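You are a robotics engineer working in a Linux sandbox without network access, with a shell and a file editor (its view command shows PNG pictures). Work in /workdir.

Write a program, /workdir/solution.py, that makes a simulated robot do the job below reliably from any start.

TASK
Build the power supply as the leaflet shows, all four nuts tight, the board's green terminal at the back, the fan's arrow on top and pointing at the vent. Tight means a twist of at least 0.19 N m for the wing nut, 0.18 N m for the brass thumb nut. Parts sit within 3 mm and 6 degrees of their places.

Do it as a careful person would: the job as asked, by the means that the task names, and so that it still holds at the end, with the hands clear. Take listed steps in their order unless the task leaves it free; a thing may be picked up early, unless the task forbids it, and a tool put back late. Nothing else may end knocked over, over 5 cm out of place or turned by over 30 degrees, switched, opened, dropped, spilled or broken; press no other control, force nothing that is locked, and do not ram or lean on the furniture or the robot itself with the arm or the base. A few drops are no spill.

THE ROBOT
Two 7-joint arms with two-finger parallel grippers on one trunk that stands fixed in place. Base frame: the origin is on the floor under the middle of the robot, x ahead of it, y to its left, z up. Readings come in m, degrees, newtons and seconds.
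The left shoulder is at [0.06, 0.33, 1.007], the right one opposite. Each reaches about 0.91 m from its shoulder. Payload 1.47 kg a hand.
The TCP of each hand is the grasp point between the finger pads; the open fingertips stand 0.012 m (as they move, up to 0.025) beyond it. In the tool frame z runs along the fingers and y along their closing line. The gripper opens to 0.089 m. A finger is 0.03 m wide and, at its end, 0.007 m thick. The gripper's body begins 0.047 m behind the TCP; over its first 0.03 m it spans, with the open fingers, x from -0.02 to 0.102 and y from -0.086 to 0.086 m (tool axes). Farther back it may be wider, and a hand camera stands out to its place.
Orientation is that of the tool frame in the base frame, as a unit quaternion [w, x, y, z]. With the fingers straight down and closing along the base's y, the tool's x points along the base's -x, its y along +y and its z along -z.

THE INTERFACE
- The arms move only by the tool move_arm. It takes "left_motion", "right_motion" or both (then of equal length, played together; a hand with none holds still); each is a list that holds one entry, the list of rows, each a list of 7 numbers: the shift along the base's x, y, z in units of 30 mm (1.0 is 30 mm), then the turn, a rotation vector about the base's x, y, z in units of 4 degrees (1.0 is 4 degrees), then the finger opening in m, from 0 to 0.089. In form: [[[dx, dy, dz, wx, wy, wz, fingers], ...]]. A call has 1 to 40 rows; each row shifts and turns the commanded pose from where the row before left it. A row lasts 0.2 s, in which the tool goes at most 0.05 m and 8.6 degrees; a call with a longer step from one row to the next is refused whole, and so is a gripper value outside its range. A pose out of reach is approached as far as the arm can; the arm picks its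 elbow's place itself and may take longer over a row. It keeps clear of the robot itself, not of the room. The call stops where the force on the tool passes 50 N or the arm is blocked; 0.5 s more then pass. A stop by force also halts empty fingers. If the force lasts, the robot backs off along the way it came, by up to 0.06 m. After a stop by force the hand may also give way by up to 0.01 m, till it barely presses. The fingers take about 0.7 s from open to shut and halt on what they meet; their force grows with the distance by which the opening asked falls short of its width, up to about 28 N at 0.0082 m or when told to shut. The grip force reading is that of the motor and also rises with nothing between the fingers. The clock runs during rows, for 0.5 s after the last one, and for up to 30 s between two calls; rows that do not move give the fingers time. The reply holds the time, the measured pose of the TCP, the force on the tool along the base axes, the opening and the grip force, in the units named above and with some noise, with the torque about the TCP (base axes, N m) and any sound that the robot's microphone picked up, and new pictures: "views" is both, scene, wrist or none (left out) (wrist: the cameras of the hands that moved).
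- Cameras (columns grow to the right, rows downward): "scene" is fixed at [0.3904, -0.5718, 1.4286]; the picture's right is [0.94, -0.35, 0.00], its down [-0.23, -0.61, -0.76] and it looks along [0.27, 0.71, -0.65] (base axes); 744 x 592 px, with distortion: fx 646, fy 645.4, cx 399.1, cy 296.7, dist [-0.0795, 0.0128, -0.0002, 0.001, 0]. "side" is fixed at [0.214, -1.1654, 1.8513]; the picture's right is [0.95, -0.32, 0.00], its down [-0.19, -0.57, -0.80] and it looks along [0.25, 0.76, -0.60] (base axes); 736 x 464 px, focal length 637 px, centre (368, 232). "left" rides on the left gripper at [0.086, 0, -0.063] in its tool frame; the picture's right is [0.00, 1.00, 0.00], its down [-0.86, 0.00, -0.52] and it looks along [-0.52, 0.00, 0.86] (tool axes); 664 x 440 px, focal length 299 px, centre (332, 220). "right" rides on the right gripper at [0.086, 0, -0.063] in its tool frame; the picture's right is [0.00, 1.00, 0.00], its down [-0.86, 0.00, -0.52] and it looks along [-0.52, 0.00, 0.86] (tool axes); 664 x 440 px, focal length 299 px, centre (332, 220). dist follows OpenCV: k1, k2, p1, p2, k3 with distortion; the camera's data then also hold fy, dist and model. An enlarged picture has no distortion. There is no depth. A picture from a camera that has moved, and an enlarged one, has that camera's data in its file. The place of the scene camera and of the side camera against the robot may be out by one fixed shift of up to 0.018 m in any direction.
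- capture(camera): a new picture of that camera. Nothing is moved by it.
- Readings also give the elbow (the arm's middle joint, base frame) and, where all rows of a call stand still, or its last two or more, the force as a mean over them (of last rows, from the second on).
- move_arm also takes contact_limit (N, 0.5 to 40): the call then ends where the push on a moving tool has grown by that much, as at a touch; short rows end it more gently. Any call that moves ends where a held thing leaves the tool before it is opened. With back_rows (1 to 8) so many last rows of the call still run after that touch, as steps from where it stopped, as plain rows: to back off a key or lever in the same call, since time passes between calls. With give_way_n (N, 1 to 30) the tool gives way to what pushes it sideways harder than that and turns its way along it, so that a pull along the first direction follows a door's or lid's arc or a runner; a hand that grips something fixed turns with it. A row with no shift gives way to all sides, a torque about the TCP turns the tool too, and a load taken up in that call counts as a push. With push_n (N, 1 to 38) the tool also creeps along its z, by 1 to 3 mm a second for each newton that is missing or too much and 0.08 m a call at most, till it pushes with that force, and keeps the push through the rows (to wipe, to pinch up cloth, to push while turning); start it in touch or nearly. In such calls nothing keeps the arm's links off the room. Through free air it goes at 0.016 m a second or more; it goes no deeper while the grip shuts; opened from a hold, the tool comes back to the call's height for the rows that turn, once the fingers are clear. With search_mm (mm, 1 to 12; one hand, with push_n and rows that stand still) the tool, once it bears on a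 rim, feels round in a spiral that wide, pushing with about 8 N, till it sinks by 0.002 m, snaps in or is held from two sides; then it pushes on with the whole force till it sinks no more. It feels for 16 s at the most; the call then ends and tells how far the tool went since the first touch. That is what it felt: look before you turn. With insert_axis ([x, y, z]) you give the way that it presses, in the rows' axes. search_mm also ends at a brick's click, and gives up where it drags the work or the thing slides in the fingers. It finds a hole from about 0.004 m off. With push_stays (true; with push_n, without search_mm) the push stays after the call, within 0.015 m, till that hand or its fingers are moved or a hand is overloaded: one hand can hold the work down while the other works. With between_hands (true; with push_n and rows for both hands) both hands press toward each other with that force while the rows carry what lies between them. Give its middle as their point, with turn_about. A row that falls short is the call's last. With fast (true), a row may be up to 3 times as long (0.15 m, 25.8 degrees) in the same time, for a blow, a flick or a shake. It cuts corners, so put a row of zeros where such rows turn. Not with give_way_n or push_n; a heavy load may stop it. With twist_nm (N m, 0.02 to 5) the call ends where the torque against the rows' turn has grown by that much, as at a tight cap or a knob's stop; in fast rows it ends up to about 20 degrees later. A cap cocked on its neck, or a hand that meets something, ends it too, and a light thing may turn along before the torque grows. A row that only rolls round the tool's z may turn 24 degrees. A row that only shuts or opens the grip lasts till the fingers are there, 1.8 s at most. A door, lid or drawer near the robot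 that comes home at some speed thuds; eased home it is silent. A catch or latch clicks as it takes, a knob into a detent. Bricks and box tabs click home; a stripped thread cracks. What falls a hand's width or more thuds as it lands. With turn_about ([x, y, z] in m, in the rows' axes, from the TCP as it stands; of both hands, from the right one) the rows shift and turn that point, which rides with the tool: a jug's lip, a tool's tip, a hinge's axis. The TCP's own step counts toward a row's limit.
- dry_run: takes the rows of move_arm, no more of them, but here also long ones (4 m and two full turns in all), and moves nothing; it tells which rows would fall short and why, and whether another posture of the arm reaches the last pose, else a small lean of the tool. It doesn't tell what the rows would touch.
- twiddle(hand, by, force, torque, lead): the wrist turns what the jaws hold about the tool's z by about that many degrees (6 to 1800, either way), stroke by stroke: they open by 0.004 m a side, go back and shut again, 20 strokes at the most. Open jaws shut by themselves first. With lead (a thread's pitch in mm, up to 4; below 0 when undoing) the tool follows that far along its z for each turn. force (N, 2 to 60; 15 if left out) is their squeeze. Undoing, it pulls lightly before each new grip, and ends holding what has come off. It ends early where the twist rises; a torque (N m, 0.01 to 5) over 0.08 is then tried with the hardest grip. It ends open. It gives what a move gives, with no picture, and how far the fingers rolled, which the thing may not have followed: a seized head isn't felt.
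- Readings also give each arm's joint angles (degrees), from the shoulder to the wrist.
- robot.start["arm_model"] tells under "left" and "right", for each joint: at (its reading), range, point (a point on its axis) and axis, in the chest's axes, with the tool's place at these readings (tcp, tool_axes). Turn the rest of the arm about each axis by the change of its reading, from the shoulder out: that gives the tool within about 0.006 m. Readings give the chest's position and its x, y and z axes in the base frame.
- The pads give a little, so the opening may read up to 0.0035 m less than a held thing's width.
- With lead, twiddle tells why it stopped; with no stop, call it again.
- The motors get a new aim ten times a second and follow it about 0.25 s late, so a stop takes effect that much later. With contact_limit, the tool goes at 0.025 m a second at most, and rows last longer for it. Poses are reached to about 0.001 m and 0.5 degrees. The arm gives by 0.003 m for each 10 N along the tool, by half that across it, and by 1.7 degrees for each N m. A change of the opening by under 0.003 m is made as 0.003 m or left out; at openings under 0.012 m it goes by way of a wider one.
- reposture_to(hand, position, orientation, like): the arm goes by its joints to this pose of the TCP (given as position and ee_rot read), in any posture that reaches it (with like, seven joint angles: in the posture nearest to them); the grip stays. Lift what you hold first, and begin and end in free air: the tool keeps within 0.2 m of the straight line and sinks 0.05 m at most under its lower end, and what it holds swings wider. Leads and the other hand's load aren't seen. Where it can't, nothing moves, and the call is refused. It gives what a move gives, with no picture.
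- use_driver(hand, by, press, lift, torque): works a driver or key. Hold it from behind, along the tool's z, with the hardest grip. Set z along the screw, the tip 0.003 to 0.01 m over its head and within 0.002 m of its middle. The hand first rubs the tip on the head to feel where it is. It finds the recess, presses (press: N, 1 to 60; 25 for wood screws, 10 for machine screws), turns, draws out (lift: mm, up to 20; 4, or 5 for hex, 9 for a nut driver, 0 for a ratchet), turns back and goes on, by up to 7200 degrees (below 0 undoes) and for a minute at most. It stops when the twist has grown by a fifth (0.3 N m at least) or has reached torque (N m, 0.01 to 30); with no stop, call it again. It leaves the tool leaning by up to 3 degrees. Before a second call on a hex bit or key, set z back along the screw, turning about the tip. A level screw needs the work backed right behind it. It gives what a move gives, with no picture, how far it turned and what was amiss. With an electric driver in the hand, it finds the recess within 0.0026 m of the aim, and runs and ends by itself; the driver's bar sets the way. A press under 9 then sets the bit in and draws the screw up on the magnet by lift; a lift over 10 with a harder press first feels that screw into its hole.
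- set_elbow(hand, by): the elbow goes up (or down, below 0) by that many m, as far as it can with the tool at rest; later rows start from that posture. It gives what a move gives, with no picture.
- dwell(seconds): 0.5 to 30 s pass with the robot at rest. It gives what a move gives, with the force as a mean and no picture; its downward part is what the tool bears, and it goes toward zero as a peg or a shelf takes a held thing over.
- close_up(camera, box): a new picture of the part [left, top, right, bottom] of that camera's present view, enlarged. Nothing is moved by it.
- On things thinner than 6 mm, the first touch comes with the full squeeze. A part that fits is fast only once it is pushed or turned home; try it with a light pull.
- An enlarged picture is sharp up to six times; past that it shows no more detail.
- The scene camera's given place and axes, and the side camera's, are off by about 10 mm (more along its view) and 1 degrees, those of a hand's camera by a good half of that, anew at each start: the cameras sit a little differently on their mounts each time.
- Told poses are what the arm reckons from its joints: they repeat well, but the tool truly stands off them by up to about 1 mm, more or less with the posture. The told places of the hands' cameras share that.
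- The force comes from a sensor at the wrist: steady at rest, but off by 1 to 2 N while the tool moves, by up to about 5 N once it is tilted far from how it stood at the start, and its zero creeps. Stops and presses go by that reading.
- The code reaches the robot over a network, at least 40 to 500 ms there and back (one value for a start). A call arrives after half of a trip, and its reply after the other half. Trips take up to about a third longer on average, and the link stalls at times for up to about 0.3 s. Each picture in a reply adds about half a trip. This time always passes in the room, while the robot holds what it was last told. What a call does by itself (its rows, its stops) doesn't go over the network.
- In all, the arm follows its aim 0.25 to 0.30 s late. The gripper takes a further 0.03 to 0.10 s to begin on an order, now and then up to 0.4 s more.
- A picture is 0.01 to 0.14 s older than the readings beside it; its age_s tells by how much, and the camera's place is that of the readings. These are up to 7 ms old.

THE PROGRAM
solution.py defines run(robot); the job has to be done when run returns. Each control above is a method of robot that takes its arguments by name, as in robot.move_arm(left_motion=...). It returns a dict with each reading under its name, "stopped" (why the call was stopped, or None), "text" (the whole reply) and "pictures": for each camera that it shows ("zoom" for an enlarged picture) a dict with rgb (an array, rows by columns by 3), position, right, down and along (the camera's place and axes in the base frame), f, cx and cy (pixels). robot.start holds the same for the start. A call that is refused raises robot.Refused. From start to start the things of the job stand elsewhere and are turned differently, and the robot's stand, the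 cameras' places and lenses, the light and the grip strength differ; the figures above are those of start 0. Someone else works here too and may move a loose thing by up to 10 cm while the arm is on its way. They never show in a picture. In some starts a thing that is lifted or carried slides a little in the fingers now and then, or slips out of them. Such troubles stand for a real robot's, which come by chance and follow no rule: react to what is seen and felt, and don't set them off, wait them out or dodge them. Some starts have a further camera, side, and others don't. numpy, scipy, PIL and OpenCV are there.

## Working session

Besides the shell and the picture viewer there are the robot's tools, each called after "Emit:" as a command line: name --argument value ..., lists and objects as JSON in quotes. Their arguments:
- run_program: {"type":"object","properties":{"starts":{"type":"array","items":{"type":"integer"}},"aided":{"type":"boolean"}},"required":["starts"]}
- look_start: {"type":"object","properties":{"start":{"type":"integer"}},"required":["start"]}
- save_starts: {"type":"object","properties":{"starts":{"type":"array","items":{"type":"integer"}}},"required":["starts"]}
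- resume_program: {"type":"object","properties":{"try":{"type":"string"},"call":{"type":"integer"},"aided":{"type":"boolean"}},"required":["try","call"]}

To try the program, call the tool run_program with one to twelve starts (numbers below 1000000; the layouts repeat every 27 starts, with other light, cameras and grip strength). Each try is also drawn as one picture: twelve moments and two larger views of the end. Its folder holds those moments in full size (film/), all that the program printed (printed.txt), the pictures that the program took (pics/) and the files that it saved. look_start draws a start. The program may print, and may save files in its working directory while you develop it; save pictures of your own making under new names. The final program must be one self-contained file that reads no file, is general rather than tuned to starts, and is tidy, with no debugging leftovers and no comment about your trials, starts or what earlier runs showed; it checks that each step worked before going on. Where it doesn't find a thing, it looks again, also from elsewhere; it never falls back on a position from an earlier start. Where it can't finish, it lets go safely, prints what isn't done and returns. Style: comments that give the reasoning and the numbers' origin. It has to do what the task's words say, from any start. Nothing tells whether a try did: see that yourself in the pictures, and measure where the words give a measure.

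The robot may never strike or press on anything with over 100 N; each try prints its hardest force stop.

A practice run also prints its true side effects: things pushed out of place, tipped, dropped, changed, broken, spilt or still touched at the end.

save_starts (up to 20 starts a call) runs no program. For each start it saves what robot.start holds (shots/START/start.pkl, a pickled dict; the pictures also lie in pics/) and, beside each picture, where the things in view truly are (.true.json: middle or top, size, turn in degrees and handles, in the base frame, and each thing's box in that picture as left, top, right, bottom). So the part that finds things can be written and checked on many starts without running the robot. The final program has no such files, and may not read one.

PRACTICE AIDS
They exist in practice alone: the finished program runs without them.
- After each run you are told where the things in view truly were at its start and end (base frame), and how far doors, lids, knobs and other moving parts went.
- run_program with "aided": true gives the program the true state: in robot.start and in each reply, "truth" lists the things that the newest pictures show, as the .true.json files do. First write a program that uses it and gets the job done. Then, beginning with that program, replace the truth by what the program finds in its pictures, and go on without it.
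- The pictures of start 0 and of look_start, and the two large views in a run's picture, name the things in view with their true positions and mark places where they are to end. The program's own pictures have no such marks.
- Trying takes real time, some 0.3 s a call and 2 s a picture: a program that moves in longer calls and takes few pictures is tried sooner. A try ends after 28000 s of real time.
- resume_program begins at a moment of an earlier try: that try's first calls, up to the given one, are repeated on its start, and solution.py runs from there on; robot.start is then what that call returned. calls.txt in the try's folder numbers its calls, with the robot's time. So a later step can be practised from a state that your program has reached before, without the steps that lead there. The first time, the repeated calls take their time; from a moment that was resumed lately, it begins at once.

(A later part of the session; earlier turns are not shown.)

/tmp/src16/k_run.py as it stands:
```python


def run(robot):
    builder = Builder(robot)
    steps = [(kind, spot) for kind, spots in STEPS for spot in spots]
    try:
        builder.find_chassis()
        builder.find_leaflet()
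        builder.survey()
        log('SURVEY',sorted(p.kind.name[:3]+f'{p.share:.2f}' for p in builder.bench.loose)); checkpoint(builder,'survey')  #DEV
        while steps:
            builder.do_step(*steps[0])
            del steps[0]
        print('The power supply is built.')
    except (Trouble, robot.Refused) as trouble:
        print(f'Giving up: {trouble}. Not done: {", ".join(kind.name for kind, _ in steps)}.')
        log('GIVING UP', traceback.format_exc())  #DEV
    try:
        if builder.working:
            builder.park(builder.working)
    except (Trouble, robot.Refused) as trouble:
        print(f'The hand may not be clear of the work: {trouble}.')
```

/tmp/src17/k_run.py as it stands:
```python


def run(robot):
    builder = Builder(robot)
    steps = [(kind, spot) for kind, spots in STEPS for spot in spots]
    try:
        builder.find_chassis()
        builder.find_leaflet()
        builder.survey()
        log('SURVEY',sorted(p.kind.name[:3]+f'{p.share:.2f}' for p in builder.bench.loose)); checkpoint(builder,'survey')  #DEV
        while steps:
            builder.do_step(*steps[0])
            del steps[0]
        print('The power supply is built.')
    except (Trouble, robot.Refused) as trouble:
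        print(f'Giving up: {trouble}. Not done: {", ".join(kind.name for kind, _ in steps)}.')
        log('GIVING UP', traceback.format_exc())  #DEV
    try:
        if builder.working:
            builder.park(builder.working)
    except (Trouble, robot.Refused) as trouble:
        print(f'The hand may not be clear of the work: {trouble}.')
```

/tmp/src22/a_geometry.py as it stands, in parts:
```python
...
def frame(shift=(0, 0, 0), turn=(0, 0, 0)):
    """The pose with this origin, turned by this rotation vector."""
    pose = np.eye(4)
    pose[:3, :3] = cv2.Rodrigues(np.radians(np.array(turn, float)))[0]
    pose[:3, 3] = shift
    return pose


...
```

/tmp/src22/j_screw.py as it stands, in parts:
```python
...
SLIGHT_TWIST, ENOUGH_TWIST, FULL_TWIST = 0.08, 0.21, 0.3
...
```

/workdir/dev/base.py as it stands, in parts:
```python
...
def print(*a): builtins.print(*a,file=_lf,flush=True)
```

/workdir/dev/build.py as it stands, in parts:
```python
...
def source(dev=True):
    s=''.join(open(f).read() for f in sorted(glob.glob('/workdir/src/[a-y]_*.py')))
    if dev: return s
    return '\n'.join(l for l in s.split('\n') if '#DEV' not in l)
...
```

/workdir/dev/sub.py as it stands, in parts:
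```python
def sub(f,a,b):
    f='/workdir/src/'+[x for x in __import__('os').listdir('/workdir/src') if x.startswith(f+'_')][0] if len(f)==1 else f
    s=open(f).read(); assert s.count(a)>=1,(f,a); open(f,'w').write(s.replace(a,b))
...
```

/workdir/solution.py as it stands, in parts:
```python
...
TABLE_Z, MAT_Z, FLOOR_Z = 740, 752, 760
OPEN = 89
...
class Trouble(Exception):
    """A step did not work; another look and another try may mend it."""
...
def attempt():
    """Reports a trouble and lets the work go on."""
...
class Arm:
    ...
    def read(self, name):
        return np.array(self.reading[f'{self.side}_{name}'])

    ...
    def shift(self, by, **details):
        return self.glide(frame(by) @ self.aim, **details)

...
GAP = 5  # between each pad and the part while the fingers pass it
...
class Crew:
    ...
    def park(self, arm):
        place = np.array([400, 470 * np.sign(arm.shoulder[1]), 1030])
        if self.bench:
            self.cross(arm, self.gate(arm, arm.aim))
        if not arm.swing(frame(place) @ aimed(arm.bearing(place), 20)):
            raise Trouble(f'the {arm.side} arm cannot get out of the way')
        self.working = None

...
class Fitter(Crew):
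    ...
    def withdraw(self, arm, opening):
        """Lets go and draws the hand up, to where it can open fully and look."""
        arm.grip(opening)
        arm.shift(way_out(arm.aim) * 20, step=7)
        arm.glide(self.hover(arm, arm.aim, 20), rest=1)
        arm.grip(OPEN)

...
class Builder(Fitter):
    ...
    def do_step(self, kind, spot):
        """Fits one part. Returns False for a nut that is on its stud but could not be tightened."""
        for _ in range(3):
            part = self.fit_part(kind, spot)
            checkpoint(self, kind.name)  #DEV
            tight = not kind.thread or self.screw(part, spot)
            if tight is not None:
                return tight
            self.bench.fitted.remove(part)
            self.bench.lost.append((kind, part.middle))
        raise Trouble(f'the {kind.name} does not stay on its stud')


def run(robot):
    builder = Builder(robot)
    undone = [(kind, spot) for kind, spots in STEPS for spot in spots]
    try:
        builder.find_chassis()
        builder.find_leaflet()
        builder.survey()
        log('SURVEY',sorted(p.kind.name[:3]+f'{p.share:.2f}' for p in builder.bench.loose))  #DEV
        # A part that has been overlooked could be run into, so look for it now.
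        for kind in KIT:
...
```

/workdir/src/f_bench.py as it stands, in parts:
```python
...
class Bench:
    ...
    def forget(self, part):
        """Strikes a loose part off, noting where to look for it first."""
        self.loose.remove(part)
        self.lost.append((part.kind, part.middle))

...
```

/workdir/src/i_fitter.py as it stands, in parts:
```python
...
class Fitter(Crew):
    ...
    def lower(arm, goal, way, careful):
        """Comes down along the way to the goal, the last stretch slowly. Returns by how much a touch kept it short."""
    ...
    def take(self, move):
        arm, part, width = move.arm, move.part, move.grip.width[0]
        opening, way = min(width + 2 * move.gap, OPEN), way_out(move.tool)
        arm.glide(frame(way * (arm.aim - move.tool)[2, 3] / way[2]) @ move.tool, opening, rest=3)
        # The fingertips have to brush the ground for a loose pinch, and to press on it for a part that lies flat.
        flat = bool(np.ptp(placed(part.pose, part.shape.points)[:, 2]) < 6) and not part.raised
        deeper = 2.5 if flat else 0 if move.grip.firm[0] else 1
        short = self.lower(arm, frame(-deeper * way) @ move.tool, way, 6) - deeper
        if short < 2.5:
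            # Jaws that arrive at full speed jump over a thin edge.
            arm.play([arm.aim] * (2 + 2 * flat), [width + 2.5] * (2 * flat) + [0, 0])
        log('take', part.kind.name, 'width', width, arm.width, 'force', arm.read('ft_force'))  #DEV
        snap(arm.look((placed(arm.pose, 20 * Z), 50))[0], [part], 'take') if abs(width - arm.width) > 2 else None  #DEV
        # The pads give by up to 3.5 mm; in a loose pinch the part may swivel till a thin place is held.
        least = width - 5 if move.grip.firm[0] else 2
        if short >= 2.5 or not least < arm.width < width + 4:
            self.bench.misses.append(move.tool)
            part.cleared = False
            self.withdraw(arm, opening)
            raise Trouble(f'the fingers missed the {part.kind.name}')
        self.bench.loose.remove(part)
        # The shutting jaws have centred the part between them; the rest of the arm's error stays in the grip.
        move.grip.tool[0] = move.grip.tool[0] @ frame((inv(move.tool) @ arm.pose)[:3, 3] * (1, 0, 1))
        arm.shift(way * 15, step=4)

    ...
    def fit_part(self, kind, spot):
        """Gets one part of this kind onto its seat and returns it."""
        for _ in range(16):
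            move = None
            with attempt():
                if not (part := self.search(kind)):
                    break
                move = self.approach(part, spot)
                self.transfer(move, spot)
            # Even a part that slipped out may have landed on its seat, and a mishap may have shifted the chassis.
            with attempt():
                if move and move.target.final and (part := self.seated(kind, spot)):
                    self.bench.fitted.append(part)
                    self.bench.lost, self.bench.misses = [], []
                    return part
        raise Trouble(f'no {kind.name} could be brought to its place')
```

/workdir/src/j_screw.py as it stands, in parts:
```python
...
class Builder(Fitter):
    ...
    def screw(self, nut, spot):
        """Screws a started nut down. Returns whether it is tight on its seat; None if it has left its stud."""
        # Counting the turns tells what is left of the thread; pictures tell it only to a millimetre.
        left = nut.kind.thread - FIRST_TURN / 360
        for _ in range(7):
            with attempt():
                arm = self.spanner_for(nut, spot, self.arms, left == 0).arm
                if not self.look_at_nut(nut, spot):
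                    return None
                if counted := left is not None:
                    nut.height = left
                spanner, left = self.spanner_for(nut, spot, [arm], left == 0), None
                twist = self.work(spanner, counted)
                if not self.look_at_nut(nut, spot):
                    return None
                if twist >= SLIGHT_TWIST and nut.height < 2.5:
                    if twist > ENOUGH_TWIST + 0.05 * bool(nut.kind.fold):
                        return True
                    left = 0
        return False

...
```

```bash
cd /workdir && sed -n 1,60p src/a_geometry.py && cat src/d_arm.py
```

```text
"""Builds the power supply from its kit, in the order of the leaflet.

Only the hand cameras are used. Each is calibrated against its own fingers and the chassis, and the parts are found by
laying their known shapes over the pictures. For each part a planner picks an arm and a grip; a part that lies badly is
first stood up on free mat. Over its seat the held part and the chassis are measured in the same pictures, and the part
is lowered by feel. Nuts are started, tried with a light pull, run down in strokes and tightened by the measured twist.
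Every seat is looked at before the next step. The sizes of the parts were measured in pictures of the kit.
"""

import contextlib
import copy
import functools
import itertools
from types import SimpleNamespace

import cv2
import numpy as np
from numpy.linalg import inv, norm
from scipy.linalg import block_diag
from scipy.spatial import ConvexHull
from scipy.spatial.transform import Rotation

# ---------------------------------------------------------------------------
# Geometry. Millimetres and degrees throughout; a pose is a 4 x 4 matrix.
# ---------------------------------------------------------------------------

X, Y, Z = np.eye(3)


def frame(shift=(0, 0, 0), turn=(0, 0, 0)):
    """The pose with this origin, turned by this rotation vector."""
    pose = np.eye(4)
    pose[:3, :3] = cv2.Rodrigues(np.radians(np.array(turn, float)))[0]
    pose[:3, 3] = shift
    return pose


def turn_of(pose):
    """The rotation vector of a pose, or of each in a stack."""
    return Rotation.from_matrix(pose[..., :3, :3]).as_rotvec(degrees=True)


def placed(pose, points):
    return np.asarray(points) @ pose[:3, :3].T + pose[:3, 3]


def turned_about(point, turn):
    """The motion that turns space about a point."""
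    return frame(point, turn) @ frame(-np.asarray(point))


def angle_between(a, b):
    return np.degrees(np.arctan2(norm(np.cross(a, b), axis=-1), np.sum(a * b, axis=-1)))


def azimuth(vector):
    return np.degrees(np.arctan2(vector[..., 1], vector[..., 0]))


def wrapped(angle, period=360):


# ---------------------------------------------------------------------------
# The arms.
# ---------------------------------------------------------------------------

DOWN = frame(turn=(180, 0, 0))  # fingers straight down, the camera on the +x side


class Trouble(Exception):
    """A step did not work; another look and another try may mend it."""


@contextlib.contextmanager
def attempt():
    """Reports a trouble and lets the work go on."""
    try:
        yield
    except Trouble as trouble:
        print(f'A setback: {trouble}.')
        log('TROUBLE', trouble)  #DEV


def aimed(heading, tilt):
    """The tool with its camera on the side of this azimuth, and its fingers tipped toward that side."""
    return frame(turn=(0, 0, heading)) @ frame(turn=(0, -tilt, 0)) @ DOWN


class Arm:
    """One arm with its hand and camera."""

    def __init__(self, robot, side):
        self.robot, self.side, self.reading = robot, side, robot.start
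        model = robot.start['arm_model'][side]
        chest = np.eye(4)
        chest[:3, :3], chest[:3, 3] = np.transpose(robot.start['chest axes']), robot.start['chest position']
        self.zero, self.limits = np.array(model['at']), np.array(model['range'])
        self.pivots = 1000 * placed(chest, model['point'])
        self.axes = np.array(model['axis']) @ chest[:3, :3].T
        self.axes /= norm(self.axes, axis=1)[:, None]
        self.zero_tool = frame(1000 * placed(chest, model['tcp']))
        self.zero_tool[:3, :3] = Rotation.from_matrix(chest[:3, :3] @ np.transpose(model['tool_axes'])).as_matrix()
        self.shoulder = self.pivots[0]
        self.aim, self.opening = self.pose, OPEN
        # The description allows the camera about 6 mm and 0.6 degrees of error on its mount.
        self.mount = Estimate(CAMERA_MOUNT, 6, 0.6)

    # Readings

    def read(self, name):
        return np.array(self.reading[f'{self.side}_{name}'])

    @property
    def pose(self):
        return frame(1000 * self.read('position'), Rotation.from_quat(np.roll(self.read('ee_rot'), -1)).as_rotvec(True))

    @property
    def width(self):
        return 1000 * float(self.read('gripper_width'))

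    @property
    def twist(self):
        """The torque about the vertical, from its share along the tool, which the force's error doesn't spoil."""
        return self.read('torque') @ self.pose[:3, 2] / self.pose[2, 2]

    # Kinematics

    def chain(self, joints):
        """Tool poses, joint places and joint axes for a stack of joint angles."""
        motion = np.tile(np.eye(4), (len(joints), 1, 1))
        pivots, axes = [], []
        for pivot, axis, angles in zip(self.pivots, self.axes, (joints - self.zero).T):
            pivots.append(motion[:, :3, :3] @ pivot + motion[:, :3, 3])
            axes.append(motion[:, :3, :3] @ axis)
            motion[:, :3, :3] = motion[:, :3, :3] @ Rotation.from_rotvec(np.outer(angles, axis), True).as_matrix()
            motion[:, :3, 3] = pivots[-1] - motion[:, :3, :3] @ pivot
        return motion @ self.zero_tool, np.stack(pivots, 1), np.stack(axes, 1)

    def solve(self, poses):
        """Joint angles with the elbow up for a stack of tool poses, and whether each is a sound posture."""
        joints = np.tile([0., 15, 0, 95, 0, 60, 0], (len(poses), 1))
        ahead = self.chain(joints[:1])[0][0, :3, 3] - self.shoulder
        wrists = poses[:, :3, 3] - 247 * poses[:, :3, 2] - self.shoulder
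        joints[:, 0] = (azimuth(wrists) - azimuth(ahead)) * np.sign(self.axes[0, 2])
        tools, _, axes = self.chain(joints)
        have, want = tools[:, :3, 0], poses[:, :3, 0]
        joints[:, 6] = np.degrees(np.arctan2((np.cross(have, want) * axes[:, 6]).sum(1), (have * want).sum(1)))
        # The joints that swing the elbow aside are used sparingly.
        freedom = np.array([1, 1, 0.3, 1, 0.7, 1, 1])
        for _ in range(30):
            tools, pivots, axes = self.chain(joints)
            miss = np.c_[poses[:, :3, 3] - tools[:, :3, 3], 250 * np.radians(turn_of(poses @ inv(tools)))]
            slopes = np.concatenate([np.cross(axes, tools[:, None, :3, 3] - pivots), 250 * axes], 2) * freedom[:, None]
            damping = (10 + 0.3 * (miss ** 2).sum(1))[:, None, None] * np.eye(6)
            step = slopes @ np.linalg.solve(slopes.transpose(0, 2, 1) @ slopes + damping, miss[..., None])
            joints = wrapped(joints + np.degrees(step[..., 0]) * freedom)
            joints[:, 3] = np.maximum(joints[:, 3], 28)
        # Straight moves let the elbow wander, which needs spare travel; a straight wrist would flip over.
        spare = np.minimum(joints - self.limits[:, 0], self.limits[:, 1] - joints)
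        return joints, (norm(miss, axis=1) < 1) & (spare.min(1) > 15) & (joints[:, 5] > 12)

    def spare_reach(self, poses):
        """How much further the arm could stretch: 645 mm to a wrist that lies 247 mm back and 76 mm aside."""
        way = poses[..., :3, 3] - self.shoulder
        along = (way * poses[..., :3, 2]).sum(-1)
        aside = np.sqrt(np.maximum((way ** 2).sum(-1) - along ** 2, 0))
        return 645 - np.hypot(along - 247, aside - 76)

    def bearing(self, points):
        return azimuth(points - self.shoulder)

    def lean_and_spin(self, poses):
        """The tool's lean from straight down (a rotation vector), and its camera's azimuth less the arm's."""
        pivot = np.cross(-Z, poses[..., :3, 2])
        lean = pivot * (angle_between(-Z, poses[..., :3, 2]) / (norm(pivot, axis=-1) + 1e-9))[..., None]
        side = Rotation.from_rotvec(-lean, degrees=True).apply(np.array(poses[..., :3, 0]))
        return lean, wrapped(azimuth(side) - self.bearing(poses[..., :3, 3]))

    def way(self, start, goal, step=45, turn=7.5):
        """Poses along the straight line, turning the way round that keeps the last joint off its stop."""
        ends = np.array([start, goal])
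        leans, spins = self.lean_and_spin(ends)
        places = ends[:, :3, 3]
        headings = spins + self.bearing(places)
        angle = np.hypot(norm(leans[1] - leans[0]), headings[1] - headings[0])
        count = int(np.ceil(max(norm(places[1] - places[0]) / step, angle / turn, 1)))
        shares = [np.array([1 - i / count, i / count]) for i in range(1, count + 1)]
        return [frame(s @ places, s @ leans) @ aimed(s @ headings, 0) for s in shares]

    # Controls

    def call(self, control, **arguments):
        try:
            self.reading = getattr(self.robot, control)(**arguments)
        except self.robot.Refused as refusal:
            self.aim = self.pose
            raise Trouble(f'a move was refused: {refusal}') from None
        trace(self, control, arguments)  #DEV
        if self.reading['stopped']:
            self.aim = self.pose
        return self.reading['stopped']

    def play(self, poses, openings=None, **limits):
        """Goes through the poses, a row each. Returns why it was stopped, or None."""
        openings = np.broadcast_to(self.opening if openings is None else openings, len(poses))
        for first in range(0, len(poses), 40):
            rows = []
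            for pose, self.opening in zip(poses[first:first + 40], openings[first:]):
                shift, turn = pose[:3, 3] - self.aim[:3, 3], turn_of(pose @ inv(self.aim))
                rows.append([float(v) for v in (*shift / 30, *turn / 4, self.opening / 1000)])
                self.aim = pose.copy()
            if stopped := self.call('move_arm', **{f'{self.side}_motion': [rows]}, **limits):
                return stopped
        return None

    def glide(self, goal, opening=None, step=45, rest=0, **limits):
        return self.play(self.way(self.aim, goal, step) + [goal] * rest, opening, **limits)

    def shift(self, by, **details):
        return self.glide(frame(by) @ self.aim, **details)

    def settle(self, goal):
        """Takes out what is left of the arm's error, which its readings show."""
        for _ in range(3):
            miss = goal[:3, 3] - self.pose[:3, 3]
            if not 0.5 < norm(miss) < 5:
                break
            self.aim = frame(-0.7 * miss) @ goal
            self.glide(goal, rest=1)

    def grip(self, opening):
        self.play([self.aim] * 2, opening)

    def swing(self, goal):
        """Goes by the joints, which also brings the elbow back up. Returns whether it got there."""
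        like = self.solve(goal[None])[0][0]
        orientation = np.roll(Rotation.from_matrix(goal[:3, :3]).as_quat(), 1)
        try:
            stopped = self.call('reposture_to', hand=self.side, position=(goal[:3, 3] / 1000).tolist(),
                                orientation=orientation.tolist(), like=like.tolist())
        except Trouble:
            return False
        if not stopped:
            self.aim = goal.copy()
        return not stopped

    def at(self, goal, within=3):
        return norm(self.pose[:3, 3] - goal[:3, 3]) < within and norm(turn_of(inv(goal) @ self.pose)) < 2

    def look(self, *targets, screens=()):
        """One picture for each target: None for the whole view, or (point, radius) for an enlarged one."""
        # The tool truly stands up to a millimetre off its reading, alike for all pictures from one place.
        slack = Estimate(np.eye(4), 0.5, 0.1)
        views = []
        for target in targets:
            if target is None:
                picture = self.robot.capture(camera=self.side)['pictures'][self.side]
            else:
                x, y, depth = placed(inv(self.pose @ self.mount.pose), target[0])
                size = np.array([332, 220])
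                half = size * np.clip(299 * target[1] / depth / 220, 1 / 6, 1)
                centre = np.clip(size + 299 * np.array([x, y]) / depth, half, 2 * size - half)
                window = np.r_[centre - half, centre + half].round().astype(int).tolist()
                picture = self.robot.close_up(camera=self.side, box=window)['pictures']['zoom']
            # The picture tells the hand's turn more finely than the rounded quaternion does.
            turn = Rotation.from_matrix(np.c_[picture['right'], picture['down'], picture['along']]).as_matrix()
            tool = self.pose
            tool[:3, :3] = turn @ CAMERA_MOUNT[:3, :3].T
            views.append(View(picture, tool, slack, self.mount, [(fingers(round(self.width)), tool), *screens]))
            views[-1].hand, views[-1].width = self.side, self.width  #DEV
        return views

    def vantage(self, target, distance, spin=0, tilts=(39, 30, 50, 20, 60)):
        """A pose within reach that shows the target just over the fingers; a tilt of 39 looks straight down."""
        sight = CAMERA_MOUNT @ frame(turn=(8, 0, 0))
        for back, tilt, turn in itertools.product((1, 1.3), tilts, (spin, spin / 2)):
            pose = aimed(self.bearing(target) + turn, tilt)
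            pose = frame(target - placed(pose @ sight, (0, 0, distance * back))) @ pose
            if self.spare_reach(pose) > 10 and self.solve(pose[None])[1][0]:
                return pose
        return None
```

```bash
cd /workdir && rm -rf /tmp/src23 && cp -r src /tmp/src23 && cat dev/sub.py && cat dev/build.py && cd dev && python - <<'EOF'
from sub import *
sub('i', """        short = self.lower(arm, frame(-deeper * way) @ move.tool, way, 6) - deeper
        if short < 2.5:
""", """        # The ground can be met up to 4 mm sooner than reckoned; an earlier touch is one on top of something.
        landed = self.lower(arm, frame(-deeper * way) @ move.tool, way, 6) - deeper < 5
        if landed:
""")
sub('i', "if short >= 2.5 or not least < arm.width < width + 4:", "if not (landed and least < arm.width < width + 4):")
sub('i', "for _ in range(16):\n            move = None", "for _ in range(24):\n            move = None")
sub('f', """        self.loose.remove(part)
        self.lost.append""", """        self.loose = [other for other in self.loose if other is not part]
        self.lost.append""")
sub('j', """                    if twist > ENOUGH_TWIST + 0.05 * bool(nut.kind.fold):
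                        return True
""", """                    if twist > ENOUGH_TWIST + 0.05 * bool(nut.kind.fold):
                        print(f'A {nut.kind.name} is tightened to {twist:.2f} N m.')
                        return True
""")
EOF
cd .. && grep -n "\.loose\.remove\|\.loose\.clear\|fitted\.remove" src/*.py; grep -n "def overtighten" -A12 dev/*.py src/*.py | head -40; ls dev src
```

```text
def sub(f,a,b):
    f='/workdir/src/'+[x for x in __import__('os').listdir('/workdir/src') if x.startswith(f+'_')][0] if len(f)==1 else f
    s=open(f).read(); assert s.count(a)>=1,(f,a); open(f,'w').write(s.replace(a,b))
def between(f,a,b,new):
    f='/workdir/src/'+[x for x in __import__('os').listdir('/workdir/src') if x.startswith(f+'_')][0]
    s=open(f).read(); i=s.index(a); j=s.index(b,i+1) if b else len(s); open(f,'w').write(s[:i]+new+s[j:])
import glob,sys,re
def source(dev=True):
    s=''.join(open(f).read() for f in sorted(glob.glob('/workdir/src/[a-y]_*.py')))
    if dev: return s
    return '\n'.join(l for l in s.split('\n') if '#DEV' not in l)
if __name__=='__main__':
    mode=sys.argv[1]
    s=source(mode!='final')
    if mode!='final':
        for extra in sys.argv[1:]: s+='\n\n'+open(f'/workdir/dev/{extra}.py').read()
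    open('/workdir/solution.py','w').write(s); compile(s,'solution.py','exec'); print(len(s.split('\n')),'lines')
src/h_crew.py:177:                bench.loose.remove(part)
src/h_crew.py:210:                    bench.loose.clear()
src/i_fitter.py:101:        self.bench.loose.remove(part)
src/j_screw.py:158:            self.bench.fitted.remove(part)
dev/debug.py:64:def overtighten(s):
dev/debug.py-65-    if START in OVER:
dev/debug.py-66-        out=[]; z=s.arm.twist
dev/debug.py-67-        for _ in range(18): s.turn(-2); out.append(round(100*s.arm.twist))
dev/debug.py-68-        log('UNDO',z,*out)
dev/debug.py-69-        return s.tighten()
dev/debug.py-70-def usage():
dev/debug.py-71-    import resource; log('cpu',time.process_time(),'real',time.time()-_D.t0,'MB',resource.getrusage(0).ru_maxrss//1024)
dev:
__pycache__
b16.py
b19.py
b20.py
ba.py
base.py
build.py
cal2.pkl
ck.py
collect.py
debug.py
exp.py
hard.pkl
kin.py
l.py
layouts.py
lib.py
log.txt
m.py
mkcases.py
mon.sh
mont.py
show.py
stage1.py
stats1.py
stats2.py
stats3.py
sub.py
t.py
t1.py
t2.py
t3.py
t4.py
t5.py
tcal.py
tcal2.py
tch2.py
tch3.py
tch4.py
tch5.py
tch6.py
tchassis.py
tfan.py
tfind.py
todd.py
tphantom.py
tplan.py
tri.py
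truth.py
tstroke.py
tstuck.py
twing.py
x1.py

src:
a_geometry.py
b_models.py
c_vision.py
d_arm.py
e_kinds.py
f_bench.py
g_plan.py
h_crew.py
i_fitter.py
j_screw.py
k_run.py
```

```bash
cd /workdir/dev && python - <<'EOF'
from sub import *
sub('j', """        raise Trouble(f'the {kind.name} does not stay on its stud')
""", """        raise Trouble(f'the {kind.name} does not stay on its stud')

    def stand_back(self):
        \"\"\"Sets down whatever the working hand still holds, and takes that hand away.\"\"\"
        for _ in range(3):
            with attempt():
                if arm := self.working:
                    if not arm.opening:
                        arm.shift(Z * (MAT_Z - arm.aim[2, 3]), step=3, contact_limit=4)
                        self.withdraw(arm, min(arm.width + 2 * GAP, OPEN))
                    self.park(arm)
""")
sub('k', """    except Trouble as trouble:
""", """    except Exception as trouble:
        # Whatever went wrong, the hands still have to let go and get clear.
""")
sub('k', """    for _ in range(3):
        with attempt():
            if builder.working:
                builder.park(builder.working)
""", """    builder.stand_back()
""")
EOF
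cd .. && cat src/k_run.py && python dev/build.py final && awk 'length>120' solution.py; python -m pyflakes solution.py 2>&1 | head; grep -n "log(\|snap(\|trace(\|checkpoint\|vs_truth\|truth\|open(" solution.py; python - <<'EOF'
# undefined-name check without pyflakes
import ast,builtins,symtable
src=open('/workdir/solution.py').read()
ns={}
exec(compile(src,'solution.py','exec'),ns)
def walk(t):
    for s in t.get_symbols():
        if s.is_global() and s.is_referenced() and s.get_name() not in ns and not hasattr(builtins,s.get_name()): print('UNDEFINED',t.get_name(),s.get_name())
    for c in t.get_children(): walk(c)
walk(symtable.symtable(src,'s','exec'))
tree=ast.parse(src)
loads={n.attr for n in ast.walk(tree) if isinstance(n,ast.Attribute) and isinstance(n.ctx,ast.Load)}
stores={n.attr for n in ast.walk(tree) if isinstance(n,ast.Attribute) and isinstance(n.ctx,ast.Store)}
import sys; sys.path.insert(0,'/workdir/dev'); import build
dev=ast.parse(build.source(True))
dstores={n.attr for n in ast.walk(dev) if isinstance(n,ast.Attribute) and isinstance(n.ctx,ast.Store)}
print('only set in dev',dstores-stores,'and read in final',(dstores-stores)&loads)
print('set, never read',stores-loads)
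names={n.id for n in ast.walk(tree) if isinstance(n,ast.Name) and isinstance(n.ctx,ast.Load)}|loads
print('unused defs',[n.name for n in ast.walk(tree) if isinstance(n,(ast.FunctionDef,ast.ClassDef)) and n.name not in names and not n.name.startswith('__')])
print('unused globals',[k for k in ns if k not in names and not k.startswith('__')])
EOF
grep -n '#DEV' src/*.py | grep -v "^\S*\s*\(log\|snap\|trace\|checkpoint\)(" | cut -c1-200
```

```text
def run(robot):
    builder = Builder(robot)
    undone = [(kind, spot) for kind, spots in STEPS for spot in spots]
    try:
        builder.find_chassis()
        builder.find_leaflet()
        builder.survey()
        log('SURVEY',sorted(p.kind.name[:3]+f'{p.share:.2f}' for p in builder.bench.loose))  #DEV
        # A part that has been overlooked could be run into, so look for it now.
        for kind in KIT:
            builder.survey(300, stray=kind)
        log('SURVEY',sorted(p.kind.name[:3]+f'{p.share:.2f}' for p in builder.bench.loose)); checkpoint(builder,'survey')  #DEV
        for step in undone.copy():
            if builder.do_step(*step):
                undone.remove(step)
    except Exception as trouble:
        # Whatever went wrong, the hands still have to let go and get clear.
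        print(f'Giving up: {trouble}.')
        log('GIVING UP', traceback.format_exc())  #DEV
    builder.stand_back()
    print(f'Not done: {", ".join(kind.name for kind, _ in undone)}.' if undone else 'The power supply is built.')
2004 lines
python3.13: No module named pyflakes
904:                votes[i] += np.clip(2 * np.log(light / np.median(dark)) - 1.1, -0.5, 0.5).sum()
1004:        colours = np.log(cv2.remap(cv2.GaussianBlur(np.float32(view.rgb), (3, 3), 0), pixels, None, 1) + 8)
UNDEFINED top yaw
UNDEFINED top roll
UNDEFINED top tilt
UNDEFINED top aside
UNDEFINED top z
UNDEFINED top y
UNDEFINED top edge
UNDEFINED top x
UNDEFINED top kind
UNDEFINED top spots
only set in dev {'votes', 'detail', 'width', 'last_trials', 'hand'} and read in final {'width'}
set, never read set()
unused defs ['run']
unused globals ['Y', 'run']
src/d_arm.py:210:            views[-1].hand, views[-1].width = self.side, self.width  #DEV
src/f_bench.py:59:    fan.votes = votes  #DEV
src/f_bench.py:130:            trial.detail = votes[0] / votes[1]  #DEV
src/f_bench.py:238:        self.last_trials = trials  #DEV
src/h_crew.py:155:        for b in self.bench.last_trials[:1]: log('examine', bool(part), b.kind.name, b.share, b.evidence, placed(inv(self.bench.chassis.pose), b.middle), 'tilt', angle_between(Z, b.p
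src/i_fitter.py:150:        pulls = [arm.read('ft_force')[2] - free]  #DEV
src/i_fitter.py:155:            pulls.append(arm.read('ft_force')[2] - free)  #DEV
src/j_screw.py:122:            twist = spanner.tighten()  #DEV
src/j_screw.py:123:            return overtighten(spanner) or twist  #DEV
```

```bash
cd /workdir && grep -n "[a-z]*\.width" -o solution.py | cut -d: -f2 | sort | uniq -c; cp solution.py /tmp/final_v1.py; df -h /workdir /tmp | cat
```

```text
      8 arm.width
      1 grip.width
      2 grips.width
      2 place.width
      1 self.width
      1 strokes.width
Filesystem      Size  Used Avail Use% Mounted on
/dev/vda        252G   18G   64G  23% /
/dev/vda        252G   18G   64G  23% /
```

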